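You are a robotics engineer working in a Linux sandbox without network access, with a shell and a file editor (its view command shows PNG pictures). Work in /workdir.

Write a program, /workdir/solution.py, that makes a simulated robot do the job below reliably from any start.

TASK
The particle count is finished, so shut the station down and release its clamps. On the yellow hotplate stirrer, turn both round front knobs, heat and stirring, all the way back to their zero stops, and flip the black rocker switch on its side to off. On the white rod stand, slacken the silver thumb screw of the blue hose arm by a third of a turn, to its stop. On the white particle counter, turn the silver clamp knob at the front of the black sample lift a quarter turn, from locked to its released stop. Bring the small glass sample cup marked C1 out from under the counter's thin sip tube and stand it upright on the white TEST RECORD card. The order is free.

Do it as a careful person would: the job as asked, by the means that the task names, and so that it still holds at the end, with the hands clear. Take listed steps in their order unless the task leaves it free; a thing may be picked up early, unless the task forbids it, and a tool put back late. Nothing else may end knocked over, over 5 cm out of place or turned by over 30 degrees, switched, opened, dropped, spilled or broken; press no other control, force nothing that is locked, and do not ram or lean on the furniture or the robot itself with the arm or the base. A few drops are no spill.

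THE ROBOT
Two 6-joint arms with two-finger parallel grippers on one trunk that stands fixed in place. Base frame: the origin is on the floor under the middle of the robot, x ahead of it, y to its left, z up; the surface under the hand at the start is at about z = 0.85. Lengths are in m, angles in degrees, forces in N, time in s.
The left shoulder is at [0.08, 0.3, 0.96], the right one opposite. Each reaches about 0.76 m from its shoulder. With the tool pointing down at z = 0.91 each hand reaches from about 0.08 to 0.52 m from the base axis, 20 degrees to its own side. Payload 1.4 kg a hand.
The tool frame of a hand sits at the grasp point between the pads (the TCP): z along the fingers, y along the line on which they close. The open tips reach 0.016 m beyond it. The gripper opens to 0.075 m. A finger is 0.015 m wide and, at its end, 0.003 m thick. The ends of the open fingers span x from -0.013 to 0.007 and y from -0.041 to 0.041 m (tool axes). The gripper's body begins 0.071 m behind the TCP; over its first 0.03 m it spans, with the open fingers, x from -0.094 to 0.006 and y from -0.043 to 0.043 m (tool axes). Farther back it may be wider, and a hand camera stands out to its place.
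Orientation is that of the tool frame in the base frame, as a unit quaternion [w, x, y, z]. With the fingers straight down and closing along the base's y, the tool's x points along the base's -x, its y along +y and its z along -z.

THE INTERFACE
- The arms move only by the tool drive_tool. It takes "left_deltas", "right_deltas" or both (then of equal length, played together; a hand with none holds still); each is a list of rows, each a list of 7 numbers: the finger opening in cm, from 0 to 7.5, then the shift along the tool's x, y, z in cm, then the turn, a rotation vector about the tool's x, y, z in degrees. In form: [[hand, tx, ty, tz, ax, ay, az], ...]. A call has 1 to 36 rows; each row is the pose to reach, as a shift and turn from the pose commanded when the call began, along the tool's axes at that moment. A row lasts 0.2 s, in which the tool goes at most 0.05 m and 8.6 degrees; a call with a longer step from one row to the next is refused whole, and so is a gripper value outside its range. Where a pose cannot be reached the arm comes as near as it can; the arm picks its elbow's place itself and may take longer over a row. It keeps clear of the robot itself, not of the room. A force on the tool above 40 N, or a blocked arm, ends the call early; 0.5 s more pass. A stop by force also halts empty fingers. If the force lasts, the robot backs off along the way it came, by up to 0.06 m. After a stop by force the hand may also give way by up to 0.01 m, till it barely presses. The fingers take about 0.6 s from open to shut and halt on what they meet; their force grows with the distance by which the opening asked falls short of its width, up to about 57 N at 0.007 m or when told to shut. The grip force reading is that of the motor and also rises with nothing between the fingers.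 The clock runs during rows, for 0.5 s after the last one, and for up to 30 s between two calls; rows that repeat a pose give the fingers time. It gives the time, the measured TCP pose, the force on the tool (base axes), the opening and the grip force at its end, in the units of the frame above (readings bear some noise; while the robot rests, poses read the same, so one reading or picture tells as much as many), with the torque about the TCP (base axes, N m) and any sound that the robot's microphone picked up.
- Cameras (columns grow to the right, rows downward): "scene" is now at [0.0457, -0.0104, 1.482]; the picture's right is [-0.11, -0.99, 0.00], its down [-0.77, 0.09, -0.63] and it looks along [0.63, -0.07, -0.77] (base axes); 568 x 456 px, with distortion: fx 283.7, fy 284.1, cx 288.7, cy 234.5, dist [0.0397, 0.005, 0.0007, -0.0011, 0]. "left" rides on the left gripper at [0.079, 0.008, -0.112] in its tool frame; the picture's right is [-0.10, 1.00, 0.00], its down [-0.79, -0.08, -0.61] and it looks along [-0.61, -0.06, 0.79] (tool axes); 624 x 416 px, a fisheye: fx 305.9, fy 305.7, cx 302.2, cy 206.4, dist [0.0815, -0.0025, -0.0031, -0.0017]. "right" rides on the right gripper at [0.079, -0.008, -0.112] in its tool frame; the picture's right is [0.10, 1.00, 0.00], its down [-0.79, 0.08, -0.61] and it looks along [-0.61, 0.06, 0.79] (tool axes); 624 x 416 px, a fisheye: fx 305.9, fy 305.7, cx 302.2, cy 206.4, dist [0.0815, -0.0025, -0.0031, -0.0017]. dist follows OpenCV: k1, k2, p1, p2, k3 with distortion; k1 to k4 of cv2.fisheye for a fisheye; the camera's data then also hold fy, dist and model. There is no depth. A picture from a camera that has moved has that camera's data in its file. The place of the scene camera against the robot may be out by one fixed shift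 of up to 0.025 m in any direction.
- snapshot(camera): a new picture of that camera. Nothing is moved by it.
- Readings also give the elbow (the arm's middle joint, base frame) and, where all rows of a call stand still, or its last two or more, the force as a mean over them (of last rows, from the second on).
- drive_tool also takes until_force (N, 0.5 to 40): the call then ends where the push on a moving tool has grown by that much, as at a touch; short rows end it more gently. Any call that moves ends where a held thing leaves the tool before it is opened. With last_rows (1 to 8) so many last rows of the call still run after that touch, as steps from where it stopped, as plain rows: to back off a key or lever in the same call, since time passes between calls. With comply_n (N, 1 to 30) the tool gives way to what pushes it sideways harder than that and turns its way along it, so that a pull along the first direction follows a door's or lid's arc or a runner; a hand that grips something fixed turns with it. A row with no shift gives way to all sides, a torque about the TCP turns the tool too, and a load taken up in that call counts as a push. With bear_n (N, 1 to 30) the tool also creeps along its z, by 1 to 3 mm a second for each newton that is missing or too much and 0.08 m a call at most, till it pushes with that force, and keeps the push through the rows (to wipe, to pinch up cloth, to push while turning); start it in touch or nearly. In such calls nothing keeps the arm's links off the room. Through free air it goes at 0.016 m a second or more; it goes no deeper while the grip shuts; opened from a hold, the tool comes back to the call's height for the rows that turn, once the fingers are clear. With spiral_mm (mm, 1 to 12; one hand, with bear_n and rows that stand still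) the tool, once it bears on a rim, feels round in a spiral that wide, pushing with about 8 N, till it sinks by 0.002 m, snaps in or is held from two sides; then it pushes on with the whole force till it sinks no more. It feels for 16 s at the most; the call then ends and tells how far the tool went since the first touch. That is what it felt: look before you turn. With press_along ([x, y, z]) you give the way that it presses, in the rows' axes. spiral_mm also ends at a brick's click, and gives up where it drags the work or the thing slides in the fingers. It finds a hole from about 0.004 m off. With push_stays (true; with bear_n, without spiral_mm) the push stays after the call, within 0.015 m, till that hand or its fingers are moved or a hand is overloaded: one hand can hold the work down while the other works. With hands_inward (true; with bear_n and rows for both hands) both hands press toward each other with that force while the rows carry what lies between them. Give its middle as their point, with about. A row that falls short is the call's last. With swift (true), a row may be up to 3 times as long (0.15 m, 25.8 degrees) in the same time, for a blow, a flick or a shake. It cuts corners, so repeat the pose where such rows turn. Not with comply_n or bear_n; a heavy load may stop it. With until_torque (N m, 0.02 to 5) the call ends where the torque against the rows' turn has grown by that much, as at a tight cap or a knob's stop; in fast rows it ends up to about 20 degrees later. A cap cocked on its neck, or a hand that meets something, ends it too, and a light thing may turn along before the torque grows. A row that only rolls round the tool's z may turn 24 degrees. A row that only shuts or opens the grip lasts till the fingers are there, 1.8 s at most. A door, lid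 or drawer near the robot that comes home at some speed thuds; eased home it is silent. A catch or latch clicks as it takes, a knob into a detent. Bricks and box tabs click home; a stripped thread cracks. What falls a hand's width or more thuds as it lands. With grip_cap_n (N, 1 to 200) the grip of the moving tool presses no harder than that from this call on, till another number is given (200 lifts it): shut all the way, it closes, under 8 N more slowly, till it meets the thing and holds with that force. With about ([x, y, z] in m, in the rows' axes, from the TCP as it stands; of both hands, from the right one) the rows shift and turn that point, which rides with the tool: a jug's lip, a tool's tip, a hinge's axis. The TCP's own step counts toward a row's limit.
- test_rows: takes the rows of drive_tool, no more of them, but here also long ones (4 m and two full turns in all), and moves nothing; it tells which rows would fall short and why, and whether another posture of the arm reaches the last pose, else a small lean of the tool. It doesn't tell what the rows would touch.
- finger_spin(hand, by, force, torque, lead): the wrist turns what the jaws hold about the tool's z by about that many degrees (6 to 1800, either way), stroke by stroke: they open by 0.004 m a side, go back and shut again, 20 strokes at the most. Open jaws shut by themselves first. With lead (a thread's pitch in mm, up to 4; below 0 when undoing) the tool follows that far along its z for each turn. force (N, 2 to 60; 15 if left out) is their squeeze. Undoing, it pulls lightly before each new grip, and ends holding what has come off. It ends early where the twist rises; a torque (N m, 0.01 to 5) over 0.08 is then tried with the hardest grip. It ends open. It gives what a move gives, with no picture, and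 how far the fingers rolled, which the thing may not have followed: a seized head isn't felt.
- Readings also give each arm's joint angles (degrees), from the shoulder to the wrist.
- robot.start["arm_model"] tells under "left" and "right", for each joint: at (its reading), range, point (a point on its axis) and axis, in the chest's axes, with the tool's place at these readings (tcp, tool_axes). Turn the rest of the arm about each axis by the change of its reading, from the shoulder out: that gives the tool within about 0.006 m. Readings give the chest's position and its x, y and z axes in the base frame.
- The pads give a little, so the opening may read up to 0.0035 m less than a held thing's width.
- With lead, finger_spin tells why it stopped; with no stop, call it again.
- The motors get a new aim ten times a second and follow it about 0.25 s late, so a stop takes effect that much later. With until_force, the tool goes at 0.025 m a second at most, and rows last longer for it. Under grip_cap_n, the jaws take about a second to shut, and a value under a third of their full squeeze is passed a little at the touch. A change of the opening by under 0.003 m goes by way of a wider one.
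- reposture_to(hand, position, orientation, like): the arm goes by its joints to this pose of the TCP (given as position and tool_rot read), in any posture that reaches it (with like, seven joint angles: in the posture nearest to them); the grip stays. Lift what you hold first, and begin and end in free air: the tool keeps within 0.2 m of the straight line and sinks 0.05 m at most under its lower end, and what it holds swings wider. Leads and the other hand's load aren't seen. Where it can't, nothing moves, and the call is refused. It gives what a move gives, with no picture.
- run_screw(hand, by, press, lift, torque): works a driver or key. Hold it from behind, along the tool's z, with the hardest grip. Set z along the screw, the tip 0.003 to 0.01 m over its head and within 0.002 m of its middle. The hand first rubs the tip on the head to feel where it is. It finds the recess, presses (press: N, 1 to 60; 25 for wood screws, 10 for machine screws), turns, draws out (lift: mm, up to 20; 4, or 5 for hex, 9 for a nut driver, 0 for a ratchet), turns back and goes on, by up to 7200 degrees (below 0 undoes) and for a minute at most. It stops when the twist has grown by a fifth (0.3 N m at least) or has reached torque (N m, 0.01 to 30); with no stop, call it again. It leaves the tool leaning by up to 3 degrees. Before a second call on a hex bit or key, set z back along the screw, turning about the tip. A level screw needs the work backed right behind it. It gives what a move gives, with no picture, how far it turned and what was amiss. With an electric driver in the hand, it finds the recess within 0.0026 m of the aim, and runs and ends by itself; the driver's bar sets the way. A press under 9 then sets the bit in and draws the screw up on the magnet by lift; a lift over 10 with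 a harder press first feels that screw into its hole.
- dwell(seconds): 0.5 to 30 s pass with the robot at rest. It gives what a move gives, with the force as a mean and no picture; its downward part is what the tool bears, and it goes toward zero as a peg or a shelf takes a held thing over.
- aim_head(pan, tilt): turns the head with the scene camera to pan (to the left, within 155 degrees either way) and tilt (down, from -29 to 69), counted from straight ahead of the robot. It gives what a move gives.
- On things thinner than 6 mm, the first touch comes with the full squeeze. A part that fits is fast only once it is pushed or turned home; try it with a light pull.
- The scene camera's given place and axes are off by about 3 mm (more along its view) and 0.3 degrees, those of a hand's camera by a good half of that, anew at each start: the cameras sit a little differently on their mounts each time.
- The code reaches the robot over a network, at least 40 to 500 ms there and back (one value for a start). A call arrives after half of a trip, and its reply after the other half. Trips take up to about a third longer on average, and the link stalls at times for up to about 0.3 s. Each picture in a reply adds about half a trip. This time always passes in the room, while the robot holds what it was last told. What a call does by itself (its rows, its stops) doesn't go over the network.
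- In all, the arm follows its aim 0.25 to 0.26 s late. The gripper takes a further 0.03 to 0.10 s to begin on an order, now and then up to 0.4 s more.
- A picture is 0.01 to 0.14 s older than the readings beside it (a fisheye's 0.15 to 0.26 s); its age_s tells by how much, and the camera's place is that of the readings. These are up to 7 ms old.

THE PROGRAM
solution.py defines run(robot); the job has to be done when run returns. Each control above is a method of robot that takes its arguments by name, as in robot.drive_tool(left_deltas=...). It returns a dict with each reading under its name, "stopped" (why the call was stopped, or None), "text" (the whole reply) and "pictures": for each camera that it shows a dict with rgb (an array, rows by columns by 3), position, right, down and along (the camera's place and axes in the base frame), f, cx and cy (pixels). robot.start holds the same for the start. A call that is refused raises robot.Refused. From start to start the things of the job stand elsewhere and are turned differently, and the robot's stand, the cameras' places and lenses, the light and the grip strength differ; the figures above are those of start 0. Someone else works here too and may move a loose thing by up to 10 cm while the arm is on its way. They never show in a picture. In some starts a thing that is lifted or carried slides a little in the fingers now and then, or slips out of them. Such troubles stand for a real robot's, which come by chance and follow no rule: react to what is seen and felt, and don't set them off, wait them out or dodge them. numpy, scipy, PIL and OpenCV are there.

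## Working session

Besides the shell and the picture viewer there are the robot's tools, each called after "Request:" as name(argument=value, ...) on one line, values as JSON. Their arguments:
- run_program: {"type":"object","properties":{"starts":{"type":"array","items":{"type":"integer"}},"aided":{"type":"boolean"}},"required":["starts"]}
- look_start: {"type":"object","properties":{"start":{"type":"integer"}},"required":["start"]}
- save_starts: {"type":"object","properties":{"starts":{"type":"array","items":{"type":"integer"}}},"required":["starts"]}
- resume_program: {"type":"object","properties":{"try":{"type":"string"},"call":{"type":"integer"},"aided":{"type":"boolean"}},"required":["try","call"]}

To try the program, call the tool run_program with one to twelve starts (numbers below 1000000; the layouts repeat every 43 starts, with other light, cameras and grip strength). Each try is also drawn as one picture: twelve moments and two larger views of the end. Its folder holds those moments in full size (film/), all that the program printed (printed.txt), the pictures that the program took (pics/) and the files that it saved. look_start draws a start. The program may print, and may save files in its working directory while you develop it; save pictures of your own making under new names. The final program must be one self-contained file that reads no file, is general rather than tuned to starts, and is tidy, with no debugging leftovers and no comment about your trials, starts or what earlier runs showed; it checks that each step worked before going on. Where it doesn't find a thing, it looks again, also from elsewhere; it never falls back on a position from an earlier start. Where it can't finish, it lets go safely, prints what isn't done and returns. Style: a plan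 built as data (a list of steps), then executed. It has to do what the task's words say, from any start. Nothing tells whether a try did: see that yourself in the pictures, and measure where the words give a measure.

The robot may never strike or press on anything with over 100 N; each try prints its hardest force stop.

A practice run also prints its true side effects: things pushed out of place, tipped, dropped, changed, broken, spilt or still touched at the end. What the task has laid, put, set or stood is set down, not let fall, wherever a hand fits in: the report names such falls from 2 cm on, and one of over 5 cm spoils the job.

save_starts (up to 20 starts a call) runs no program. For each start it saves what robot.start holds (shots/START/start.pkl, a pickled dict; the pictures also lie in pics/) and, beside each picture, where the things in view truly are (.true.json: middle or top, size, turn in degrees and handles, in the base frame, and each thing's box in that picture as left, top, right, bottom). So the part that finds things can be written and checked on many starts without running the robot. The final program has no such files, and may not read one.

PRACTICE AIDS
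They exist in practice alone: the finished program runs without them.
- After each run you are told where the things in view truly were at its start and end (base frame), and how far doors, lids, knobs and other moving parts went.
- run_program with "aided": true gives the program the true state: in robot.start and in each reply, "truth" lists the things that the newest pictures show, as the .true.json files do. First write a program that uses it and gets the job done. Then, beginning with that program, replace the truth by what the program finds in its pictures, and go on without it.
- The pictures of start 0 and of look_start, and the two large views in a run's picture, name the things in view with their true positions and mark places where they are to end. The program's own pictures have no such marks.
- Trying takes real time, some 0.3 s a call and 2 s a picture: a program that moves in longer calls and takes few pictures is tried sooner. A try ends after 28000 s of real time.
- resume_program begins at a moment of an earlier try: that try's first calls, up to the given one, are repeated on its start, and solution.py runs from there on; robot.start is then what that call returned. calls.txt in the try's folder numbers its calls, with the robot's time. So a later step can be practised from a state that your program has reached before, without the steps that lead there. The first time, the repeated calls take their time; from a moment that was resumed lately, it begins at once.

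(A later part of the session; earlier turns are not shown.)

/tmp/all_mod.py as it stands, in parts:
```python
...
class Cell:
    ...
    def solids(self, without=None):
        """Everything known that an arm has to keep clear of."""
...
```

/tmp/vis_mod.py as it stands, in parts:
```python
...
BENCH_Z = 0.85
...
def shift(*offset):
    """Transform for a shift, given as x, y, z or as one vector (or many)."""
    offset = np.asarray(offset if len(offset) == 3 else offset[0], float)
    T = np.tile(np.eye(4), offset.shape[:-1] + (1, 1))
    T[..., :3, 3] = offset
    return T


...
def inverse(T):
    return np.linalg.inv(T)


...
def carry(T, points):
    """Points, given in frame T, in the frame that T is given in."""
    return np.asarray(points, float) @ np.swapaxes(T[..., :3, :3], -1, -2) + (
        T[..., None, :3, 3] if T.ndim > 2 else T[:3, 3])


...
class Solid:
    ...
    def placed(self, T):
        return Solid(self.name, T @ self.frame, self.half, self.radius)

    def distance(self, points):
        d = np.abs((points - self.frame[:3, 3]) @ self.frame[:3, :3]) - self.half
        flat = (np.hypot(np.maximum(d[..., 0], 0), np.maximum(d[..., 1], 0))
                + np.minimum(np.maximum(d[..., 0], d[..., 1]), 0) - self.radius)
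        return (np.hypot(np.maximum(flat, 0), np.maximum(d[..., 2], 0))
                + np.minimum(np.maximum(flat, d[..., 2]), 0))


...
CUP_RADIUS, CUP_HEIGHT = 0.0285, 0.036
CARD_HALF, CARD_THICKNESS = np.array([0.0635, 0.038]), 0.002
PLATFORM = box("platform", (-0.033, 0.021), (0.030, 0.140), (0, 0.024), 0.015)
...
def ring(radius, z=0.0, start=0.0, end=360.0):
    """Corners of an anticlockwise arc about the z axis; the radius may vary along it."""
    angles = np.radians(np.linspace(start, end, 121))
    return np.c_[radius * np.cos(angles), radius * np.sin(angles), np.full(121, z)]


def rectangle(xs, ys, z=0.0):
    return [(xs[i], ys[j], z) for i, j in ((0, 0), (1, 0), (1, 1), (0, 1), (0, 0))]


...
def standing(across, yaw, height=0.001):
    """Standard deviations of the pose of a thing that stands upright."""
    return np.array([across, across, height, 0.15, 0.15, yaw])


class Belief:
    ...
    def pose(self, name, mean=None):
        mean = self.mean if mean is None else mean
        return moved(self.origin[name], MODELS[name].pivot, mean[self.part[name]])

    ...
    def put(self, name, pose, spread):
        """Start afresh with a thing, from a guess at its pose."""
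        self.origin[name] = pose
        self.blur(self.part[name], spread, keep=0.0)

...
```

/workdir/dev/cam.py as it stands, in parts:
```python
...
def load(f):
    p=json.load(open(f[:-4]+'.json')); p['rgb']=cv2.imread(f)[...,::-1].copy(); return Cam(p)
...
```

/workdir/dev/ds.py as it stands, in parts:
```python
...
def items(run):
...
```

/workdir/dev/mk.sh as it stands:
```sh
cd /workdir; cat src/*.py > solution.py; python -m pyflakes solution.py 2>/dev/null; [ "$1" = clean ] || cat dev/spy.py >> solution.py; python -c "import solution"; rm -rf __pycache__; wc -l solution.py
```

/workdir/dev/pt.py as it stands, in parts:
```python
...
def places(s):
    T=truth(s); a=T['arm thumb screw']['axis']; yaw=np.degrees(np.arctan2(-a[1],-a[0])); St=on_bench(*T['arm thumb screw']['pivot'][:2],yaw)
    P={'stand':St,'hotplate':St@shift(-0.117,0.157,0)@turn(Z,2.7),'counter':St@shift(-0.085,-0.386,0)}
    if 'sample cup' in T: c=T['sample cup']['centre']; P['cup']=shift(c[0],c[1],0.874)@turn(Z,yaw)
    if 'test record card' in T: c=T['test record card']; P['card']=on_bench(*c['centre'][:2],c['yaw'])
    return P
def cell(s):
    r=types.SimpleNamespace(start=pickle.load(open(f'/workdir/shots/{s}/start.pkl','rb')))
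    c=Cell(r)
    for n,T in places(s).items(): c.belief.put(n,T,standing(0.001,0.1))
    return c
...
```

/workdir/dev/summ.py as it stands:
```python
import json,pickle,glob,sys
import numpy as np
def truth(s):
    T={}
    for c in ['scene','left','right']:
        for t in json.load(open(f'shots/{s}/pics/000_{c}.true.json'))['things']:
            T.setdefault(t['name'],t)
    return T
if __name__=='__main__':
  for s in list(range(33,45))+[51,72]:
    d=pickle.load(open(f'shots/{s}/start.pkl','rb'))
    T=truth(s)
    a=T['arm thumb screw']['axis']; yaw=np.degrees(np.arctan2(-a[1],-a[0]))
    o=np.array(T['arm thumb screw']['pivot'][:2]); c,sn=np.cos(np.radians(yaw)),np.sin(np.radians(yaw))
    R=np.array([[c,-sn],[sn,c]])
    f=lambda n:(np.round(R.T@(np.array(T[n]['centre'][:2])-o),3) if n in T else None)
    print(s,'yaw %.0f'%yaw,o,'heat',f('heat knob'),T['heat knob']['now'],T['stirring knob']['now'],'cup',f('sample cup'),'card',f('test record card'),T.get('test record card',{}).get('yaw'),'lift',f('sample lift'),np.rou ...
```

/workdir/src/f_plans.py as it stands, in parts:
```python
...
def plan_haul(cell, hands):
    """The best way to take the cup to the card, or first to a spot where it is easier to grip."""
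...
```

```bash
cd /workdir && for r in runs/032_*; do echo "== $r"; grep -h "RES \|TROUBLE\|BAD\|Not done\|  ! \|STOPPED" $r/printed.txt | cut -c1-210; done
```

```text
== runs/032_start344
 12   FIT right card BAD 0.08  17 m2 1.9 step [-11.3  -9.    0.6  -0.2   0.2  -0.2] n 1 0.5s
RES FAULT card
RES FAULT offset [0.055 0.071 0.   ]
 12   RES cup_is_on_card False [-160.3   88.5   22.5] 0.0s
 12   RES plan_haul right [ 0.75 -0.24 -0.62] op 0.075 card True cup in C [-0.011  0.107  0.024] 0.5s
 27   FIT right card BAD 0.18  37 m2 5.3 step [-15.4 -16.4   0.9  -0.1   0.1   0.4] n 1 0.4s
 48   RES cup_is_on_card True [6.  2.2 1. ] 0.0s
 54   RES cup_is_on_card True [7.  1.  0.7] 0.0s
== runs/032_start345
  6   FIT scene counter BAD 0.20  64 m2 5.2 step [31.1 11.9  1.5  0.2 -0.  -2.5] n 17 0.4s
 12   FIT right card BAD 0.12  24 m2 5.4 step [-24.6   4.1   0.8   0.4   0.4   2.5] n 1 0.4s
RES FAULT card
RES FAULT offset [-0.054  0.062  0.   ]
 12   RES cup_is_on_card False [260.2 -84.1  25.3] 0.0s
 12   RES plan_haul right [ 0.74  0.   -0.67] op 0.075 card True cup in C [-0.026  0.081  0.024] 0.5s
 28   FIT right card BAD 0.14  31 m2 3.1 step [15.6  7.4 -1.   0.1  0.1  1. ] n 1 0.5s
 53   RES cup_is_on_card True [2.8 1.4 1.1] 0.0s
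 59   RES cup_is_on_card True [ 2.9 -0.5  1.4] 0.0s
== runs/032_start346
 12   FIT right card BAD 0.08  17 m2 3.6 step [-15.3 -12.4   0.8  -0.2   0.4   1.8] n 1 0.5s
RES FAULT edge
 12   RES cup_is_on_card False [-262.6  112.5   22.9] 0.0s
 12   RES plan_haul right [ 0.64 -0.46 -0.62] op 0.075 card True cup in C [-0.002  0.117  0.024] 0.4s
RES FAULT dropped {'name': 'sample cup', 'centre': [0.45, -0.458, 0.868], 'size': [0.057, 0.056, 0.036], 'yaw': 110.0, 'tilt': 0, 'foot_top_z': [0.85, 0.886]}
 28   TROUBLE the cup has left the fingers @ move_cup>haul_cup>carry_cup
 37   RES cup_is_on_card False [-179.9  139.4   -0.5] 0.0s
 37   RES plan_haul right [ 0.64 -0.21 -0.74] op 0.075 card True cup in C [-0.085  0.136  0.   ] 0.4s
 68   RES cup_is_on_card True [1.3 3.5 1.7] 0.0s
 74   RES cup_is_on_card True [2.2 2.8 1.4] 0.0s
== runs/032_start347
 12   FIT right card BAD 0.07  15 m2 2.0 step [ -8.2 -12.    0.7  -0.2   0.2   1. ] n 1 0.4s
RES FAULT edge
 12   RES cup_is_on_card False [-170.7   57.7   22.7] 0.0s
 12   RES plan_haul right [ 0.59 -0.53 -0.62] op 0.075 card True cup in C [0.005 0.113 0.024] 0.4s
RES FAULT dropped {'name': 'sample cup', 'centre': [0.554, -0.327, 0.868], 'size': [0.057, 0.056, 0.036], 'yaw': 29.0, 'tilt': 0, 'foot_top_z': [0.85, 0.886]}
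 29   TROUBLE the cup has left the fingers @ move_cup>haul_cup>carry_cup
 38   RES cup_is_on_card False [-9.750e+01  1.094e+02 -1.000e-01] 0.0s
 38   RES plan_haul right [ 0.67  0.   -0.74] op 0.075 card True cup in C [-0.083  0.114  0.001] 0.5s
 70   RES cup_is_on_card True [1.8 3.8 1.8] 0.0s
 76   RES cup_is_on_card True [2.2 3.6 2.1] 0.0s
== runs/032_start349
 12   FIT right card BAD 0.10  23 m2 1.4 step [11.7  3.9  0.7  0.1 -0.2  0.4] n 1 0.4s
RES FAULT edge
 12   RES cup_is_on_card False [-81.  124.3  25.5] 0.0s
 12   RES plan_haul right [ 0.74  0.   -0.67] op 0.075 card True cup in C [-0.023  0.093  0.024] 0.4s
RES FAULT dropped {'name': 'sample cup', 'centre': [0.604, -0.248, 0.868], 'size': [0.057, 0.056, 0.036], 'yaw': -125.0, 'tilt': 0, 'foot_top_z': [0.85, 0.886]}
 28   TROUBLE the cup has left the fingers @ move_cup>haul_cup>carry_cup
 37   RES cup_is_on_card False [-25.  115.    0.4] 0.0s
 37   RES plan_haul right [ 0.67  0.   -0.74] op 0.075 card True cup in C [-0.081  0.096  0.   ] 0.5s
 75   RES cup_is_on_card True [ 0.1 -4.6  1.1] 0.0s
 81   RES cup_is_on_card True [ 0.  -4.3  1. ] 0.0s
== runs/032_start352
 12   FIT right card BAD 0.12  28 m2 1.0 step [-7.7 -4.4  0.4  0.   0.2  2. ] n 1 0.4s
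RES FAULT card
RES FAULT offset [-0.054  0.048  0.   ]
 12   RES cup_is_on_card False [183.3 245.8  24.4] 0.0s
 12   RES plan_haul right [ 0.59 -0.53 -0.62] op 0.075 card True cup in C [0.006 0.124 0.024] 0.3s
 29   FIT right card BAD 0.21  47 m2 7.0 step [ 19.  -11.2   5.2  -0.   -0.1   0.1] n 1 0.5s
 52   RES cup_is_on_card True [-1.1  1.8  1.4] 0.0s
 58   RES cup_is_on_card True [-1.2  1.6  1.1] 0.0s
```

```bash
cd /workdir && cat > dev/t13.py <<'E'
import pickle,glob,numpy as np,collections
M=collections.defaultdict(list); n=0
for f in sorted(glob.glob('runs/0*/log.pkl')):
    try: L=pickle.load(open(f,'rb'))
    except Exception as e: continue
    P=collections.defaultdict(list)
    for e in L:
        if not isinstance(e,dict): continue
        for t in (e.get('out') or {}).get('truth') or []:
            if 'centre' in t: P[t['name']].append(t['centre'])
    n+=bool(P)
    for k,v in P.items():
        v=np.array(v); d=np.linalg.norm((v-v[0])[:,:2],axis=1).max()
        if d>0.008 and k!='sample cup': M[k].append((f.split('/')[1],round(d,3)))
print(n)
for k,v in M.items(): print(k,v[:12])
E
python dev/t13.py; sed -n 1,60p dev/p1.py
```

```text
54
carboy cap [('009_start1', np.float64(0.283)), ('011_start87', np.float64(0.283)), ('018_start130', np.float64(0.283)), ('019_start130', np.float64(0.283)), ('022_start173', np.float64(0.283)), ('028_start216', np.float64(0.283)), ('029_start259', np.float64(0.283)), ('030_start302', np.float64(0.283))]
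test record card [('009_start29', np.float64(0.011)), ('018_start134', np.float64(0.127))]
from pt import *
def descr(T):
    z=T[:3,2]; pitch=np.degrees(np.arcsin(-z[2])); yaw=np.degrees(np.arctan2(z[1],z[0])); R=inverse(aim(pitch,yaw))@T; return np.round([pitch,yaw,heading(R)])
print(ROCKER_FACING)
for k,v in sorted(stations().items()):
    c=cell(v[0]); t=time.time()
    try:
        p=plan_press(c,c.hands); T=c.pose('hotplate')@p.touch
        tip,fl=((carry(p.touch,finger_corners(i))@ROCKER_FACING).min() for i in (0,3))
        print(np.array(k),v[0],p.hand.side,descr(p.touch),'slant %.0f'%np.degrees(np.arcsin((fl-tip)/0.022/1.25)),np.round(p.hand.arm.joints(T)),'gap %.1f'%(1000*p.hand.arm.clearance(p.hand.arm.joints(T),0,c.solids())[0]),'%.1fs'%(time.time()-t))
    except Trouble as e: print(k,e)
```

```bash
cd /workdir && python - <<'E'
import pickle,numpy as np
for f,names in (('runs/018_start134/log.pkl',('test record card','sample cup')),('runs/030_start302/log.pkl',('carboy cap',))):
    L=pickle.load(open(f,'rb')); last={}; k=0
    for e in L:
        for t in (e.get('out') or {}).get('truth') or []:
            if t['name'] in names:
                c=np.array(t['centre'])
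                if (t['name'] not in last or np.linalg.norm(c-last[t['name']])>0.012) and k<(30 if len(names)>1 else 4):
                    k+=1; print(e.get('n'),e.get('where'),t['name'],c,t.get('yaw'),'L',np.round(e['out'].get('left_position',0),3),'R',np.round(e['out'].get('right_position',0),3)); last[t['name']]=c
E
cat dev/pt.py
```

```text
1 survey>glide sample cup [ 0.662 -0.251  0.892] -137.0 L [0.398 0.299 0.965] R [ 0.398 -0.298  0.884]
1 survey>glide test record card [ 0.567 -0.137  0.851] -174.0 L [0.398 0.299 0.965] R [ 0.398 -0.298  0.884]
230 move_cup>haul_cup>carry_cup>settle>glide sample cup [ 0.587 -0.256  0.89 ] -137.0 L [0.25  0.389 1.051] R [ 0.585 -0.256  0.901]
233 move_cup>haul_cup>carry_cup>settle>glide sample cup [ 0.588 -0.256  0.873] -135.0 L [0.25  0.389 1.051] R [ 0.586 -0.259  0.897]
236 move_cup>haul_cup>carry_cup>settle>glide sample cup [ 0.561 -0.138  0.868] -135.0 L [0.25  0.389 1.051] R [ 0.559 -0.136  0.891]
236 move_cup>haul_cup>carry_cup>settle>glide test record card [ 0.554 -0.073  0.851] -173.0 L [0.25  0.389 1.051] R [ 0.559 -0.136  0.891]
241 move_cup>haul_cup>carry_cup>settle>glide sample cup [ 0.587 -0.136  0.871] -135.0 L [0.25  0.389 1.05 ] R [ 0.586 -0.137  0.894]
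243 move_cup>haul_cup>carry_cup>settle>glide sample cup [ 0.551 -0.076  0.871] -134.0 L [0.25  0.389 1.05 ] R [ 0.549 -0.073  0.893]
243 move_cup>haul_cup>carry_cup>settle>glide test record card [ 0.523 -0.019  0.853] -177.0 L [0.25  0.389 1.05 ] R [ 0.549 -0.073  0.893]
267 move_cup>haul_cup>carry_cup>settle>trim sample cup [ 0.552 -0.077  0.884] -134.0 L [0.25  0.389 1.05 ] R [ 0.549 -0.078  0.894]
268 move_cup>haul_cup>carry_cup>settle>glide sample cup [ 0.52  -0.02   0.889] -134.0 L [0.25  0.389 1.05 ] R [ 0.516 -0.017  0.897]
274 move_cup>haul_cup>lower_until_it_rests>glide sample cup [ 0.521 -0.019  0.876] -134.0 L [0.25  0.389 1.05 ] R [ 0.517 -0.016  0.884]
7 zero_knob>inspect>go_to>travel carboy cap [ 0.583 -0.428  0.657] -135.0 L [0.248 0.389 1.05 ] R [ 0.501 -0.492  1.004]
7 zero_knob>inspect>go_to>travel carboy cap [ 0.75  -0.622  0.657] -51.0 L [0.248 0.389 1.05 ] R [ 0.501 -0.492  1.004]
8 zero_knob>inspect>measure>picture carboy cap [ 0.583 -0.428  0.657] -135.0 L [0.248 0.389 1.05 ] R [ 0.501 -0.492  1.004]
8 zero_knob>inspect>measure>picture carboy cap [ 0.75  -0.622  0.657] -51.0 L [0.248 0.389 1.05 ] R [ 0.501 -0.492  1.004]
import sys,os,time,pickle,types
sys.path.insert(0,'/workdir/dev')
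open('/tmp/all_mod.py','w').write(''.join(open('/workdir/src/'+f).read() for f in sorted(os.listdir('/workdir/src')) if f.endswith('.py'))); sys.path.insert(0,'/tmp')
import all_mod
from all_mod import *
from summ import truth
np.set_printoptions(precision=3,suppress=True,linewidth=190)
def places(s):
    T=truth(s); a=T['arm thumb screw']['axis']; yaw=np.degrees(np.arctan2(-a[1],-a[0])); St=on_bench(*T['arm thumb screw']['pivot'][:2],yaw)
    P={'stand':St,'hotplate':St@shift(-0.117,0.157,0)@turn(Z,2.7),'counter':St@shift(-0.085,-0.386,0)}
    if 'sample cup' in T: c=T['sample cup']['centre']; P['cup']=shift(c[0],c[1],0.874)@turn(Z,yaw)
    if 'test record card' in T: c=T['test record card']; P['card']=on_bench(*c['centre'][:2],c['yaw'])
    return P
def cell(s):
    r=types.SimpleNamespace(start=pickle.load(open(f'/workdir/shots/{s}/start.pkl','rb')))
    c=Cell(r)
    for n,T in places(s).items(): c.belief.put(n,T,standing(0.001,0.1))
    return c
def stations():
    out={}
    for s in range(43): out.setdefault(tuple(np.round(places(s)['stand'][:2,3],3)),[]).append(s)
    return out
if __name__=='__main__':
    for k,v in sorted(stations().items()): print(np.array(k),v)
    R=np.array([carry(inverse(P['counter']),P['card'][:3,3]) for P in map(places,range(43)) if 'card' in P]); print(len(R),R.min(0),R.max(0)); print(R[np.argsort(R[:,1])][:,:2].T)
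```

```bash
cd /workdir && cat > dev/p5.py <<'E'
from pt import *
from multiprocessing import Pool
def job(s):
    rng=np.random.default_rng(s); out=[]
    for what in ('cup','card'):
        for rep in range(2):
            c=cell(s)
            if 'cup' not in c.belief.origin or 'card' not in c.belief.origin: return out
            for _ in range(200):
                a=rng.uniform(0,2*np.pi); d=rng.uniform(0.04,0.1)*np.array([np.cos(a),np.sin(a),0]); T=shift(d)@c.pose(what)
                if what=='cup':
                    inside=PLATFORM.placed(c.pose('counter')).distance(np.r_[T[:2,3],0.874+0.03])
                    loc=carry(inverse(c.pose('counter')),T[:3,3])
                    on=-0.035<loc[0]<0.02 and 0.03<loc[1]<0.14
                    if not on: T[2,3]=BENCH_Z
                    pts=carry(T,np.r_[ring(CUP_RADIUS,0.005)[::10],ring(CUP_RADIUS,0.03)[::10]])
                    if all(so.distance(pts).min()>0.003 for so in c.solids(without='cup')): break
                else:
                    pts=carry(T,rectangle(*np.outer(CARD_HALF,(-1,1)),0.004))
                    if all(so.distance(pts).min()>0.003 for so in c.solids()) and carry(inverse(c.pose('counter')),T[:3,3])[0]>-0.23: break
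            c.belief.put(what,T,standing(0.001,0.1)); t=time.time()
            loc=np.round(carry(inverse(c.pose('counter')),T[:3,3]),3)
            try: h=plan_haul(c,c.hands); r='ok' if h.to_card else 'detour'
            except Trouble as e: r='FAIL'
            out.append((s,what,r,loc,round(time.time()-t,1)))
    return out
if __name__=='__main__':
    R=sum(Pool(2).map(job,range(43)),[])
    import collections; print(collections.Counter((r[1],r[2]) for r in R), max(r[4] for r in R))
    for r in R:
        if r[2]=='FAIL' or (r[2]=='detour' and (r[1]=='card' or r[3][2]<0.01)): print(r, np.round(places(r[0])['stand'][:2,3],2))
E
time OMP_NUM_THREADS=1 OPENBLAS_NUM_THREADS=1 python dev/p5.py
```

```text
Counter({('cup', 'ok'): 78, ('card', 'ok'): 66, ('card', 'detour'): 20, ('cup', 'detour'): 7, ('cup', 'FAIL'): 1}) 7.9
(7, 'card', 'detour', array([-0.106,  0.37 ,  0.   ]), 1.1) [ 0.67 -0.06]
(7, 'card', 'detour', array([-0.224,  0.303,  0.   ]), 1.0) [ 0.67 -0.06]
(9, 'card', 'detour', array([-0.101,  0.271,  0.   ]), 1.0) [ 0.72 -0.01]
(9, 'card', 'detour', array([-0.133,  0.241,  0.   ]), 1.1) [ 0.72 -0.01]
(15, 'card', 'detour', array([-0.224,  0.185,  0.   ]), 0.8) [ 0.67 -0.06]
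(15, 'card', 'detour', array([-0.04 ,  0.229,  0.   ]), 0.9) [ 0.67 -0.06]
(16, 'cup', 'FAIL', array([-0.043, -0.016,  0.   ]), 7.9) [ 0.72 -0.01]
(16, 'card', 'detour', array([-0.191,  0.355,  0.   ]), 0.5) [ 0.72 -0.01]
(16, 'card', 'detour', array([-0.107,  0.367,  0.   ]), 0.6) [ 0.72 -0.01]
(17, 'card', 'detour', array([-0.226,  0.352,  0.   ]), 1.2) [ 0.67 -0.06]
(17, 'card', 'detour', array([-0.219,  0.307,  0.   ]), 1.2) [ 0.67 -0.06]
(20, 'card', 'detour', array([-0.18 ,  0.193,  0.   ]), 0.8) [0.77 0.04]
(20, 'card', 'detour', array([-0.158,  0.278,  0.   ]), 0.8) [0.77 0.04]
(24, 'card', 'detour', array([-0.147,  0.32 ,  0.   ]), 0.7) [0.67 0.14]
(24, 'card', 'detour', array([-0.119,  0.311,  0.   ]), 0.8) [0.67 0.14]
(26, 'card', 'detour', array([-0.159,  0.171,  0.   ]), 0.9) [ 0.67 -0.06]
(26, 'card', 'detour', array([-0.163,  0.336,  0.   ]), 0.8) [ 0.67 -0.06]
(29, 'card', 'detour', array([-0.177,  0.368,  0.   ]), 0.6) [0.67 0.24]
(29, 'card', 'detour', array([-0.106,  0.327,  0.   ]), 0.6) [0.67 0.24]
(38, 'card', 'detour', array([-0.178,  0.312,  0.   ]), 1.3) [ 0.67 -0.06]
(38, 'card', 'detour', array([-0.136,  0.209,  0.   ]), 1.3) [ 0.67 -0.06]
real	0m54.678s
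user	1m33.755s
sys	0m5.667s
```

```bash
cd /workdir && sh dev/mk.sh; python -c "print([(s,s%43) for s in (134,1001,1012,1014,1017,1018,1021,1022)])"
```

```text
1914 solution.py
[(134, 5), (1001, 12), (1012, 23), (1014, 25), (1017, 28), (1018, 29), (1021, 32), (1022, 33)]
```

Request:
run_program(starts=[134,1001,1012,1014,1017,1018,1021,1022], aided=true)

```text
start 134: the program ran to its end; ended at 381 s after 212 calls; force stops 0; side effects: none; picture: runs/033_start134/film.png
truly, at the start (base frame, m): heat knob middle [0.648, 0.241, 0.901], turned to 120.0 degrees (shut 0.0, open 270.0); stirring knob middle [0.651, 0.157, 0.901], turned to 135.0 degrees (shut 0.0, open 270.0); arm thumb screw middle [0.755, 0.042, 1.152], turned to 0.0 degrees (shut 0.0, open 120.0); lift clamp knob middle [0.643, -0.344, 0.902], turned to 0.0 degrees (shut 0.0, open 90.0); sample cup middle [0.662, -0.251, 0.892], turned -137.0 degrees; test record card middle [0.567, -0.137, 0.851], turned -174.0 degrees; sample lift middle [0.684, -0.302, 0.884], slid to -0.0 (shut 0.0, open 0.035); control key middle [0.613, -0.492, 0.873], slid to -0.0 (shut 0.0, open 0.003); function key middle [0.616, -0.513, 0.873], slid to -0.0 (shut 0.0, open 0.003); shift key middle [0.633, -0.499, 0.874], slid to -0.0 (shut 0.0, open 0.003); caps lock key middle [0.651, -0.491, 0.876], slid to -0.0 (shut 0.0, open 0.003); system key middle [0.618, -0.532, 0.873], slid to -0.0 (shut 0.0, open 0.003); tab key middle [0.67, -0.487, 0.878], slid to -0.0 (shut 0.0, open 0.003); letter z key middle [0.637, -0.529, 0.874], slid to -0.0 (shut 0.0, open 0.003); alt key middle [0.621, -0.55, 0.873], slid to -0.0 (shut 0.0, open 0.003); letter a key middle [0.654, -0.517, 0.876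], slid to -0.0 (shut 0.0, open 0.003)
truly, at the end (base frame, m): heat knob middle [0.648, 0.241, 0.901], turned to 0.0 degrees (shut 0.0, open 270.0); stirring knob middle [0.651, 0.157, 0.901], turned to 0.0 degrees (shut 0.0, open 270.0); stirrer power switch middle [0.776, 0.311, 0.902], turned to -13.0 degrees (shut -13.0, open 13.0); arm thumb screw middle [0.755, 0.042, 1.083], turned to 120.0 degrees (shut 0.0, open 120.0); lift clamp knob middle [0.643, -0.344, 0.902], turned to 90.0 degrees (shut 0.0, open 90.0); sample cup middle [0.566, -0.137, 0.87], turned -137.0 degrees; test record card middle [0.569, -0.136, 0.851], turned -174.0 degrees; control key middle [0.613, -0.492, 0.873], slid to -0.0 (shut 0.0, open 0.003); function key middle [0.616, -0.513, 0.873], slid to -0.0 (shut 0.0, open 0.003); system key middle [0.618, -0.532, 0.873], slid to -0.0 (shut 0.0, open 0.003); shift key middle [0.633, -0.499, 0.874], slid to -0.0 (shut 0.0, open 0.003); alt key middle [0.621, -0.55, 0.873], slid to -0.0 (shut 0.0, open 0.003)
truly, parts that move: heat knob turns from 0 (shut) to 270 (open) degrees: 120 at the start, -0 to 120 on the way, 0 at the end; stirring knob turns from 0 (shut) to 270 (open) degrees: 135 at the start, -0 to 135 on the way, 0 at the end; arm thumb screw turns from 0 (shut) to 120 (open) degrees: 0 at the start, 0 to 120 on the way, 120 at the end; lift clamp knob turns from 0 (shut) to 90 (open) degrees: 0 at the start, 0 to 90 on the way, 90 at the end; sample lift slides from 0 (shut) to 35 (open) mm: -0 at the start, -0 to -0 on the way, -0 at the end; control key slides from 0 (shut) to 3 (open) mm: -0 at the start, -0 to -0 on the way, -0 at the end; function key slides from 0 (shut) to 3 (open) mm: -0 at the start, -0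 to -0 on the way, -0 at the end; shift key slides from 0 (shut) to 3 (open) mm: -0 at the start, -0 to -0 on the way, -0 at the end

start 1001: the program ran to its end; ended at 383 s after 221 calls; force stops 0; side effects: none; picture: runs/033_start1001/film.png
truly, at the start (base frame, m): heat knob middle [0.648, 0.241, 0.901], turned to 120.0 degrees (shut 0.0, open 270.0); stirring knob middle [0.651, 0.157, 0.901], turned to 135.0 degrees (shut 0.0, open 270.0); arm thumb screw middle [0.755, 0.042, 1.152], turned to 0.0 degrees (shut 0.0, open 120.0); lift clamp knob middle [0.643, -0.344, 0.902], turned to 0.0 degrees (shut 0.0, open 90.0); sample cup middle [0.664, -0.228, 0.892], turned -123.0 degrees; test record card middle [0.581, -0.131, 0.851], turned 15.0 degrees; sample lift middle [0.684, -0.302, 0.884], slid to -0.0 (shut 0.0, open 0.035); control key middle [0.613, -0.492, 0.873], slid to -0.0 (shut 0.0, open 0.003); function key middle [0.616, -0.513, 0.873], slid to -0.0 (shut 0.0, open 0.003); shift key middle [0.633, -0.499, 0.874], slid to -0.0 (shut 0.0, open 0.003); caps lock key middle [0.651, -0.491, 0.876], slid to -0.0 (shut 0.0, open 0.003); system key middle [0.618, -0.532, 0.873], slid to -0.0 (shut 0.0, open 0.003); tab key middle [0.67, -0.487, 0.878], slid to -0.0 (shut 0.0, open 0.003); letter z key middle [0.637, -0.529, 0.874], slid to -0.0 (shut 0.0, open 0.003); alt key middle [0.621, -0.55, 0.873], slid to -0.0 (shut 0.0, open 0.003); letter a key middle [0.654, -0.517, 0.876], slid to -0.0 (shut 0.0, open 0.003)
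truly, at the end (base frame, m): heat knob middle [0.648, 0.241, 0.901], turned to 0.0 degrees (shut 0.0, open 270.0); stirring knob middle [0.651, 0.157, 0.901], turned to 0.0 degrees (shut 0.0, open 270.0); stirrer power switch middle [0.776, 0.311, 0.902], turned to -13.0 degrees (shut -13.0, open 13.0); arm thumb screw middle [0.755, 0.042, 1.084], turned to 120.0 degrees (shut 0.0, open 120.0); lift clamp knob middle [0.643, -0.344, 0.902], turned to 90.0 degrees (shut 0.0, open 90.0); sample cup middle [0.578, -0.13, 0.87], turned -123.0 degrees; test record card middle [0.583, -0.13, 0.851], turned 15.0 degrees; control key middle [0.613, -0.492, 0.873], slid to -0.0 (shut 0.0, open 0.003); function key middle [0.616, -0.513, 0.873], slid to -0.0 (shut 0.0, open 0.003); system key middle [0.618, -0.532, 0.873], slid to -0.0 (shut 0.0, open 0.003); shift key middle [0.633, -0.499, 0.874], slid to -0.0 (shut 0.0, open 0.003); alt key middle [0.621, -0.55, 0.873], slid to -0.0 (shut 0.0, open 0.003); letter z key middle [0.637, -0.529, 0.874], slid to -0.0 (shut 0.0, open 0.003)
truly, parts that move: heat knob turns from 0 (shut) to 270 (open) degrees: 120 at the start, -0 to 120 on the way, 0 at the end; stirring knob turns from 0 (shut) to 270 (open) degrees: 135 at the start, -0 to 135 on the way, 0 at the end; arm thumb screw turns from 0 (shut) to 120 (open) degrees: 0 at the start, 0 to 120 on the way, 120 at the end; lift clamp knob turns from 0 (shut) to 90 (open) degrees: 0 at the start, 0 to 90 on the way, 90 at the end; sample lift slides from 0 (shut) to 35 (open) mm: -0 at the start, -0 to -0 on the way, -0 at the end; control key slides from 0 (shut) to 3 (open) mm: -0 at the start, -0 to -0 on the way, -0 at the end; function key slides from 0 (shut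) to 3 (open) mm: -0 at the start, -0 to -0 on the way, -0 at the end; shift key slides from 0 (shut) to 3 (open) mm: -0 at the start, -0 to -0 on the way, -0 at the end

start 1012: the program ran to its end; ended at 417 s after 227 calls; force stops 0; side effects: none; picture: runs/033_start1012/film.png
truly, at the start (base frame, m): heat knob middle [0.548, 0.141, 0.901], turned to 120.0 degrees (shut 0.0, open 270.0); stirring knob middle [0.551, 0.057, 0.901], turned to 135.0 degrees (shut 0.0, open 270.0); arm thumb screw middle [0.655, -0.058, 1.152], turned to 0.0 degrees (shut 0.0, open 120.0); lift clamp knob middle [0.543, -0.444, 0.902], turned to 0.0 degrees (shut 0.0, open 90.0); sample cup middle [0.578, -0.333, 0.892], turned 33.0 degrees; test record card middle [0.457, -0.205, 0.851], turned 42.0 degrees; sample lift middle [0.584, -0.402, 0.884], slid to -0.0 (shut 0.0, open 0.035); control key middle [0.513, -0.592, 0.873], slid to -0.0 (shut 0.0, open 0.003); shift key middle [0.533, -0.599, 0.874], slid to -0.0 (shut 0.0, open 0.003); caps lock key middle [0.551, -0.591, 0.876], slid to -0.0 (shut 0.0, open 0.003); tab key middle [0.57, -0.587, 0.878], slid to -0.0 (shut 0.0, open 0.003); function key middle [0.516, -0.613, 0.873], slid to -0.0 (shut 0.0, open 0.003); grave key middle [0.588, -0.58, 0.88], slid to -0.0 (shut 0.0, open 0.003); escape key middle [0.605, -0.577, 0.882], slid to -0.0 (shut 0.0, open 0.003); system key middle [0.518, -0.632, 0.873], slid to -0.0 (shut 0.0, open 0.003); letter a key middle [0.554, -0.617, 0.876], slid to -0.0 (shut 0.0, open 0.003)
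truly, at the end (base frame, m): heat knob middle [0.548, 0.141, 0.901], turned to 0.0 degrees (shut 0.0, open 270.0); stirring knob middle [0.551, 0.057, 0.901], turned to 0.0 degrees (shut 0.0, open 270.0); arm thumb screw middle [0.655, -0.058, 1.084], turned to 120.0 degrees (shut 0.0, open 120.0); lift clamp knob middle [0.543, -0.444, 0.902], turned to 90.0 degrees (shut 0.0, open 90.0); sample cup middle [0.457, -0.204, 0.87], turned 33.0 degrees; test record card middle [0.458, -0.205, 0.851], turned 42.0 degrees; sample lift middle [0.584, -0.402, 0.884], slid to -0.0 (shut 0.0, open 0.035); control key middle [0.513, -0.592, 0.873], slid to -0.0 (shut 0.0, open 0.003); function key middle [0.516, -0.613, 0.873], slid to -0.0 (shut 0.0, open 0.003); shift key middle [0.533, -0.599, 0.874], slid to -0.0 (shut 0.0, open 0.003); caps lock key middle [0.551, -0.591, 0.876], slid to -0.0 (shut 0.0, open 0.003); system key middle [0.518, -0.632, 0.873], slid to -0.0 (shut 0.0, open 0.003); letter z key middle [0.537, -0.629, 0.874], slid to -0.0 (shut 0.0, open 0.003); tab key middle [0.57, -0.587, 0.878], slid to -0.0 (shut 0.0, open 0.003); alt key middle [0.521, -0.65, 0.873], slid to -0.0 (shut 0.0, open 0.003); letter a key middle [0.554, -0.617, 0.876], slid to -0.0 (shut 0.0, open 0.003)
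truly, parts that move: heat knob turns from 0 (shut) to 270 (open) degrees: 120 at the start, -0 to 120.3 on the way, 0 at the end; stirring knob turns from 0 (shut) to 270 (open) degrees: 135 at the start, -0 to 135 on the way, 0 at the end; arm thumb screw turns from 0 (shut) to 120 (open) degrees: 0 at the start, 0 to 120 on the way, 120 at the end; lift clamp knob turns from 0 (shut) to 90 (open) degrees: 0 at the start, 0 to 90 on the way, 90 at the end; sample lift slides from 0 (shut) to 35 (open) mm: -0 at the start, -0 to -0 on the way, -0 at the end; control key slides from 0 (shut) to 3 (open) mm: -0 at the start, -0 to -0 on the way, -0 at the end; shift key slides from 0 (shut) to 3 (open) mm: -0 at the start, -0 to -0 on the way, -0 at the end; caps lock key slides from 0 (shut) to 3 (open) mm: -0 at the start, -0 to -0 on the way, -0 at the end

start 1014: the program ran to its end; ended at 444 s after 263 calls; force stops 0; side effects: record card was pushed out of place; picture: runs/033_start1014/film.png
truly, at the start (base frame, m): heat knob middle [0.648, 0.191, 0.901], turned to 120.0 degrees (shut 0.0, open 270.0); stirring knob middle [0.651, 0.107, 0.901], turned to 135.0 degrees (shut 0.0, open 270.0); arm thumb screw middle [0.755, -0.008, 1.152], turned to 0.0 degrees (shut 0.0, open 120.0); lift clamp knob middle [0.643, -0.394, 0.902], turned to 0.0 degrees (shut 0.0, open 90.0); sample cup middle [0.66, -0.289, 0.892], turned -85.0 degrees; test record card middle [0.519, -0.04, 0.851], turned -76.0 degrees; sample lift middle [0.684, -0.352, 0.884], slid to -0.0 (shut 0.0, open 0.035); control key middle [0.613, -0.542, 0.873], slid to -0.0 (shut 0.0, open 0.003); function key middle [0.616, -0.563, 0.873], slid to -0.0 (shut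 0.0, open 0.003); shift key middle [0.633, -0.549, 0.874], slid to -0.0 (shut 0.0, open 0.003); caps lock key middle [0.651, -0.541, 0.876], slid to -0.0 (shut 0.0, open 0.003); system key middle [0.618, -0.582, 0.873], slid to -0.0 (shut 0.0, open 0.003); tab key middle [0.67, -0.537, 0.878], slid to -0.0 (shut 0.0, open 0.003); letter z key middle [0.637, -0.579, 0.874], slid to -0.0 (shut 0.0, open 0.003); grave key middle [0.688, -0.53, 0.88], slid to -0.0 (shut 0.0, open 0.003); letter a key middle [0.654, -0.567, 0.876], slid to -0.0 (shut 0.0, open 0.003)
truly, at the end (base frame, m): heat knob middle [0.648, 0.191, 0.901], turned to 0.0 degrees (shut 0.0, open 270.0); stirring knob middle [0.651, 0.107, 0.901], turned to 0.0 degrees (shut 0.0, open 270.0); arm thumb screw middle [0.757, -0.006, 1.078], turned to 120.0 degrees (shut 0.0, open 120.0); lift clamp knob middle [0.643, -0.394, 0.902], turned to 90.0 degrees (shut 0.0, open 90.0); sample cup middle [0.491, 0.046, 0.87], turned -79.0 degrees; test record card middle [0.49, 0.046, 0.851], turned -71.0 degrees; control key middle [0.613, -0.542, 0.873], slid to -0.0 (shut 0.0, open 0.003); function key middle [0.616, -0.563, 0.873], slid to -0.0 (shut 0.0, open 0.003)
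truly, parts that move: heat knob turns from 0 (shut) to 270 (open) degrees: 120 at the start, -0 to 120 on the way, 0 at the end; stirring knob turns from 0 (shut) to 270 (open) degrees: 135 at the start, -0 to 135.1 on the way, 0 at the end; arm thumb screw turns from 0 (shut) to 120 (open) degrees: 0 at the start, 0 to 120 on the way, 120 at the end; lift clamp knob turns from 0 (shut) to 90 (open) degrees: 0 at the start, 0 to 90 on the way, 90 at the end; sample lift slides from 0 (shut) to 35 (open) mm: -0 at the start, -0 to -0 on the way, -0 at the end; control key slides from 0 (shut) to 3 (open) mm: -0 at the start, -0 to -0 on the way, -0 at the end; function key slides from 0 (shut) to 3 (open) mm: -0 at the start, -0 to -0 on the way, -0 at the end; shift key slides from 0 (shut) to 3 (open) mm: -0 at the start, -0 to -0 on the way, -0 at the end

start 1017: the program ran to its end; ended at 342 s after 208 calls; force stops 0; side effects: none; picture: runs/033_start1017/film.png
truly, at the start (base frame, m): heat knob middle [0.648, 0.241, 0.901], turned to 120.0 degrees (shut 0.0, open 270.0); stirring knob middle [0.651, 0.157, 0.901], turned to 135.0 degrees (shut 0.0, open 270.0); arm thumb screw middle [0.755, 0.042, 1.152], turned to 0.0 degrees (shut 0.0, open 120.0); lift clamp knob middle [0.643, -0.344, 0.902], turned to 0.0 degrees (shut 0.0, open 90.0); sample cup middle [0.666, -0.23, 0.892], turned -146.0 degrees; test record card middle [0.5, -0.1, 0.851], turned -91.0 degrees; sample lift middle [0.684, -0.302, 0.884], slid to -0.0 (shut 0.0, open 0.035); control key middle [0.613, -0.492, 0.873], slid to -0.0 (shut 0.0, open 0.003); function key middle [0.616, -0.513, 0.873], slid to -0.0 (shut 0.0, open 0.003); shift key middle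 [0.633, -0.499, 0.874], slid to -0.0 (shut 0.0, open 0.003); caps lock key middle [0.651, -0.491, 0.876], slid to -0.0 (shut 0.0, open 0.003); system key middle [0.618, -0.532, 0.873], slid to -0.0 (shut 0.0, open 0.003); letter z key middle [0.637, -0.529, 0.874], slid to -0.0 (shut 0.0, open 0.003); alt key middle [0.621, -0.55, 0.873], slid to -0.0 (shut 0.0, open 0.003); letter a key middle [0.654, -0.517, 0.876], slid to -0.0 (shut 0.0, open 0.003); grave key middle [0.688, -0.48, 0.88], slid to -0.0 (shut 0.0, open 0.003)
truly, at the end (base frame, m): heat knob middle [0.648, 0.241, 0.901], turned to 0.0 degrees (shut 0.0, open 270.0); stirring knob middle [0.651, 0.157, 0.901], turned to 0.0 degrees (shut 0.0, open 270.0); stirrer power switch middle [0.776, 0.311, 0.902], turned to -13.0 degrees (shut -13.0, open 13.0); arm thumb screw middle [0.757, 0.041, 1.084], turned to 119.9 degrees (shut 0.0, open 120.0); lift clamp knob middle [0.643, -0.344, 0.902], turned to 90.0 degrees (shut 0.0, open 90.0); sample cup middle [0.503, -0.094, 0.87], turned -147.0 degrees; test record card middle [0.502, -0.099, 0.851], turned -91.0 degrees; control key middle [0.613, -0.492, 0.873], slid to -0.0 (shut 0.0, open 0.003); function key middle [0.616, -0.513, 0.873], slid to -0.0 (shut 0.0, open 0.003); system key middle [0.618, -0.532, 0.873], slid to -0.0 (shut 0.0, open 0.003); shift key middle [0.633, -0.499, 0.874], slid to -0.0 (shut 0.0, open 0.003); alt key middle [0.621, -0.55, 0.873], slid to -0.0 (shut 0.0, open 0.003)
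truly, parts that move: heat knob turns from 0 (shut) to 270 (open) degrees: 120 at the start, -0 to 120.2 on the way, 0 at the end; stirring knob turns from 0 (shut) to 270 (open) degrees: 135 at the start, -0 to 135 on the way, 0 at the end; arm thumb screw turns from 0 (shut) to 120 (open) degrees: 0 at the start, 0 to 120 on the way, 119.9 at the end; lift clamp knob turns from 0 (shut) to 90 (open) degrees: 0 at the start, 0 to 90 on the way, 90 at the end; sample lift slides from 0 (shut) to 35 (open) mm: -0 at the start, -0 to -0 on the way, -0 at the end; control key slides from 0 (shut) to 3 (open) mm: -0 at the start, -0 to -0 on the way, -0 at the end; function key slides from 0 (shut) to 3 (open) mm: -0 at the start, -0 to -0 on the way, -0 at the end; shift key slides from 0 (shut) to 3 (open) mm: -0 at the start, -0 to -0 on the way, -0 at the end

start 1018: the program ran to its end; ended at 377 s after 234 calls; force stops 0; side effects: none; picture: runs/033_start1018/film.png
truly, at the start (base frame, m): heat knob middle [0.548, 0.441, 0.901], turned to 120.0 degrees (shut 0.0, open 270.0); stirring knob middle [0.551, 0.357, 0.901], turned to 135.0 degrees (shut 0.0, open 270.0); arm thumb screw middle [0.655, 0.242, 1.152], turned to 0.0 degrees (shut 0.0, open 120.0); lift clamp knob middle [0.543, -0.144, 0.902], turned to 0.0 degrees (shut 0.0, open 90.0); sample cup middle [0.593, -0.083, 0.892], turned 90.0 degrees; test record card middle [0.395, 0.16, 0.851], turned 89.0 degrees; control key middle [0.513, -0.292, 0.873], slid to -0.0 (shut 0.0, open 0.003); tab key middle [0.57, -0.287, 0.878], slid to -0.0 (shut 0.0, open 0.003); space key middle [0.529, -0.414, 0.873], slid to -0.0 (shut 0.0, open 0.003); letter q key middle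 [0.573, -0.31, 0.878], slid to -0.0 (shut 0.0, open 0.003); grave key middle [0.588, -0.28, 0.88], slid to -0.0 (shut 0.0, open 0.003); one key middle [0.59, -0.298, 0.88], slid to -0.0 (shut 0.0, open 0.003); two key middle [0.593, -0.317, 0.88], slid to -0.0 (shut 0.0, open 0.003); letter n key middle [0.549, -0.423, 0.874], slid to -0.0 (shut 0.0, open 0.003); three key middle [0.595, -0.336, 0.88], slid to -0.0 (shut 0.0, open 0.003); escape key middle [0.605, -0.277, 0.882], slid to -0.0 (shut 0.0, open 0.003)
truly, at the end (base frame, m): heat knob middle [0.548, 0.441, 0.901], turned to 0.0 degrees (shut 0.0, open 270.0); stirring knob middle [0.551, 0.357, 0.901], turned to 0.0 degrees (shut 0.0, open 270.0); arm thumb screw middle [0.655, 0.242, 1.084], turned to 119.8 degrees (shut 0.0, open 120.0); lift clamp knob middle [0.543, -0.144, 0.902], turned to 90.0 degrees (shut 0.0, open 90.0); sample cup middle [0.398, 0.161, 0.87], turned 91.0 degrees; test record card middle [0.398, 0.159, 0.851], turned 89.0 degrees; alt key middle [0.521, -0.35, 0.873], slid to -0.0 (shut 0.0, open 0.003); system key middle [0.518, -0.332, 0.873], slid to -0.0 (shut 0.0, open 0.003); function key middle [0.516, -0.313, 0.873], slid to -0.0 (shut 0.0, open 0.003); control key middle [0.513, -0.292, 0.873], slid to -0.0 (shut 0.0, open 0.003); space key middle [0.529, -0.414, 0.873], slid to -0.0 (shut 0.0, open 0.003); letter x key middle [0.539, -0.348, 0.874], slid to -0.0 (shut 0.0, open 0.003); letter c key middle [0.542, -0.367, 0.874], slid to -0.0 (shut 0.0, open 0.003); letter z key middle [0.537, -0.329, 0.874], slid to -0.0 (shut 0.0, open 0.003); letter v key middle [0.544, -0.386, 0.874], slid to -0.0 (shut 0.0, open 0.003); shift key middle [0.533, -0.299, 0.874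], slid to -0.0 (shut 0.0, open 0.003)
truly, parts that move: heat knob turns from 0 (shut) to 270 (open) degrees: 120 at the start, -0 to 120 on the way, 0 at the end; stirring knob turns from 0 (shut) to 270 (open) degrees: 135 at the start, -0 to 135 on the way, 0 at the end; arm thumb screw turns from 0 (shut) to 120 (open) degrees: 0 at the start, 0 to 120 on the way, 119.8 at the end; lift clamp knob turns from 0 (shut) to 90 (open) degrees: 0 at the start, 0 to 90 on the way, 90 at the end; control key slides from 0 (shut) to 3 (open) mm: -0 at the start, -0 to -0 on the way, -0 at the end; tab key slides from 0 (shut) to 3 (open) mm: -0 at the start, -0 to -0 on the way, -0 at the end; space key slides from 0 (shut) to 3 (open) mm: -0 at the start, -0 to -0 on the way, -0 at the end; letter q key slides from 0 (shut) to 3 (open) mm: -0 at the start, -0 to -0 on the way, -0 at the end

start 1021: the program ran to its end; ended at 363 s after 210 calls; force stops 0; side effects: none; picture: runs/033_start1021/film.png
truly, at the start (base frame, m): heat knob middle [0.548, 0.141, 0.901], turned to 120.0 degrees (shut 0.0, open 270.0); stirring knob middle [0.551, 0.057, 0.901], turned to 135.0 degrees (shut 0.0, open 270.0); arm thumb screw middle [0.655, -0.058, 1.152], turned to 0.0 degrees (shut 0.0, open 120.0); lift clamp knob middle [0.543, -0.444, 0.902], turned to 0.0 degrees (shut 0.0, open 90.0); sample cup middle [0.568, -0.329, 0.892], turned 75.0 degrees; test record card middle [0.403, -0.283, 0.851], turned 180.0 degrees; sample lift middle [0.584, -0.402, 0.884], slid to -0.0 (shut 0.0, open 0.035); control key middle [0.513, -0.592, 0.873], slid to -0.0 (shut 0.0, open 0.003); shift key middle [0.533, -0.599, 0.874], slid to -0.0 (shut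 0.0, open 0.003); caps lock key middle [0.551, -0.591, 0.876], slid to -0.0 (shut 0.0, open 0.003); tab key middle [0.57, -0.587, 0.878], slid to -0.0 (shut 0.0, open 0.003); function key middle [0.516, -0.613, 0.873], slid to -0.0 (shut 0.0, open 0.003); grave key middle [0.588, -0.58, 0.88], slid to -0.0 (shut 0.0, open 0.003); escape key middle [0.605, -0.577, 0.882], slid to -0.0 (shut 0.0, open 0.003); system key middle [0.518, -0.632, 0.873], slid to -0.0 (shut 0.0, open 0.003); letter a key middle [0.554, -0.617, 0.876], slid to -0.0 (shut 0.0, open 0.003)
truly, at the end (base frame, m): heat knob middle [0.548, 0.141, 0.901], turned to 0.1 degrees (shut 0.0, open 270.0); stirring knob middle [0.551, 0.057, 0.901], turned to 0.0 degrees (shut 0.0, open 270.0); arm thumb screw middle [0.655, -0.058, 1.084], turned to 120.0 degrees (shut 0.0, open 120.0); lift clamp knob middle [0.543, -0.444, 0.902], turned to 90.0 degrees (shut 0.0, open 90.0); sample cup middle [0.404, -0.282, 0.87], turned 75.0 degrees; test record card middle [0.405, -0.283, 0.851], turned 180.0 degrees; sample lift middle [0.584, -0.402, 0.884], slid to -0.0 (shut 0.0, open 0.035); control key middle [0.513, -0.592, 0.873], slid to -0.0 (shut 0.0, open 0.003); function key middle [0.516, -0.613, 0.873], slid to -0.0 (shut 0.0, open 0.003); shift key middle [0.533, -0.599, 0.874], slid to -0.0 (shut 0.0, open 0.003); caps lock key middle [0.551, -0.591, 0.876], slid to -0.0 (shut 0.0, open 0.003); system key middle [0.518, -0.632, 0.873], slid to -0.0 (shut 0.0, open 0.003); tab key middle [0.57, -0.587, 0.878], slid to -0.0 (shut 0.0, open 0.003); letter z key middle [0.537, -0.629, 0.874], slid to -0.0 (shut 0.0, open 0.003); alt key middle [0.521, -0.65, 0.873], slid to -0.0 (shut 0.0, open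 0.003); letter a key middle [0.554, -0.617, 0.876], slid to -0.0 (shut 0.0, open 0.003)
truly, parts that move: heat knob turns from 0 (shut) to 270 (open) degrees: 120 at the start, -0 to 120 on the way, 0.1 at the end; stirring knob turns from 0 (shut) to 270 (open) degrees: 135 at the start, -0 to 135 on the way, 0 at the end; arm thumb screw turns from 0 (shut) to 120 (open) degrees: 0 at the start, 0 to 120 on the way, 120 at the end; lift clamp knob turns from 0 (shut) to 90 (open) degrees: 0 at the start, 0 to 90 on the way, 90 at the end; sample lift slides from 0 (shut) to 35 (open) mm: -0 at the start, -0 to -0 on the way, -0 at the end; control key slides from 0 (shut) to 3 (open) mm: -0 at the start, -0 to -0 on the way, -0 at the end; shift key slides from 0 (shut) to 3 (open) mm: -0 at the start, -0 to -0 on the way, -0 at the end; caps lock key slides from 0 (shut) to 3 (open) mm: -0 at the start, -0 to -0 on the way, -0 at the end

start 1022: the program ran to its end; ended at 442 s after 237 calls; force stops 0; side effects: none; picture: runs/033_start1022/film.png
truly, at the start (base frame, m): heat knob middle [0.648, 0.141, 0.901], turned to 120.0 degrees (shut 0.0, open 270.0); stirring knob middle [0.651, 0.057, 0.901], turned to 135.0 degrees (shut 0.0, open 270.0); arm thumb screw middle [0.755, -0.058, 1.152], turned to 0.0 degrees (shut 0.0, open 120.0); lift clamp knob middle [0.643, -0.444, 0.902], turned to 0.0 degrees (shut 0.0, open 90.0); sample cup middle [0.669, -0.374, 0.892], turned -71.0 degrees; test record card middle [0.582, -0.103, 0.851], turned -179.0 degrees; sample lift middle [0.684, -0.402, 0.884], slid to -0.0 (shut 0.0, open 0.035); control key middle [0.613, -0.592, 0.873], slid to -0.0 (shut 0.0, open 0.003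); shift key middle [0.633, -0.599, 0.874], slid to -0.0 (shut 0.0, open 0.003); function key middle [0.616, -0.613, 0.873], slid to -0.0 (shut 0.0, open 0.003); caps lock key middle [0.651, -0.591, 0.876], slid to -0.0 (shut 0.0, open 0.003); tab key middle [0.67, -0.587, 0.878], slid to -0.0 (shut 0.0, open 0.003); system key middle [0.618, -0.632, 0.873], slid to -0.0 (shut 0.0, open 0.003); grave key middle [0.688, -0.58, 0.88], slid to -0.0 (shut 0.0, open 0.003); letter z key middle [0.637, -0.629, 0.874], slid to -0.0 (shut 0.0, open 0.003); letter a key middle [0.654, -0.617, 0.876], slid to -0.0 (shut 0.0, open 0.003)
truly, at the end (base frame, m): heat knob middle [0.648, 0.141, 0.901], turned to 0.2 degrees (shut 0.0, open 270.0); stirring knob middle [0.651, 0.057, 0.901], turned to 0.0 degrees (shut 0.0, open 270.0); arm thumb screw middle [0.757, -0.055, 1.078], turned to 120.0 degrees (shut 0.0, open 120.0); lift clamp knob middle [0.643, -0.444, 0.902], turned to 90.0 degrees (shut 0.0, open 90.0); sample cup middle [0.58, -0.103, 0.87], turned -67.0 degrees; test record card middle [0.582, -0.103, 0.851], turned -179.0 degrees
truly, parts that move: heat knob turns from 0 (shut) to 270 (open) degrees: 120 at the start, 0 to 120 on the way, 0.2 at the end; stirring knob turns from 0 (shut) to 270 (open) degrees: 135 at the start, -0 to 135 on the way, 0 at the end; arm thumb screw turns from 0 (shut) to 120 (open) degrees: 0 at the start, 0 to 120 on the way, 120 at the end; lift clamp knob turns from 0 (shut) to 90 (open) degrees: 0 at the start, 0 to 90 on the way, 90 at the end; sample lift slides from 0 (shut) to 35 (open) mm: -0 at the start, -0 to -0 on the way, -0 at the end; control key slides from 0 (shut) to 3 (open) mm: -0 at the start, -0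 to -0 on the way, -0 at the end; shift key slides from 0 (shut) to 3 (open) mm: -0 at the start, -0 to -0 on the way, -0 at the end; function key slides from 0 (shut) to 3 (open) mm: -0 at the start, -0 to -0 on the way, -0 at the end
```

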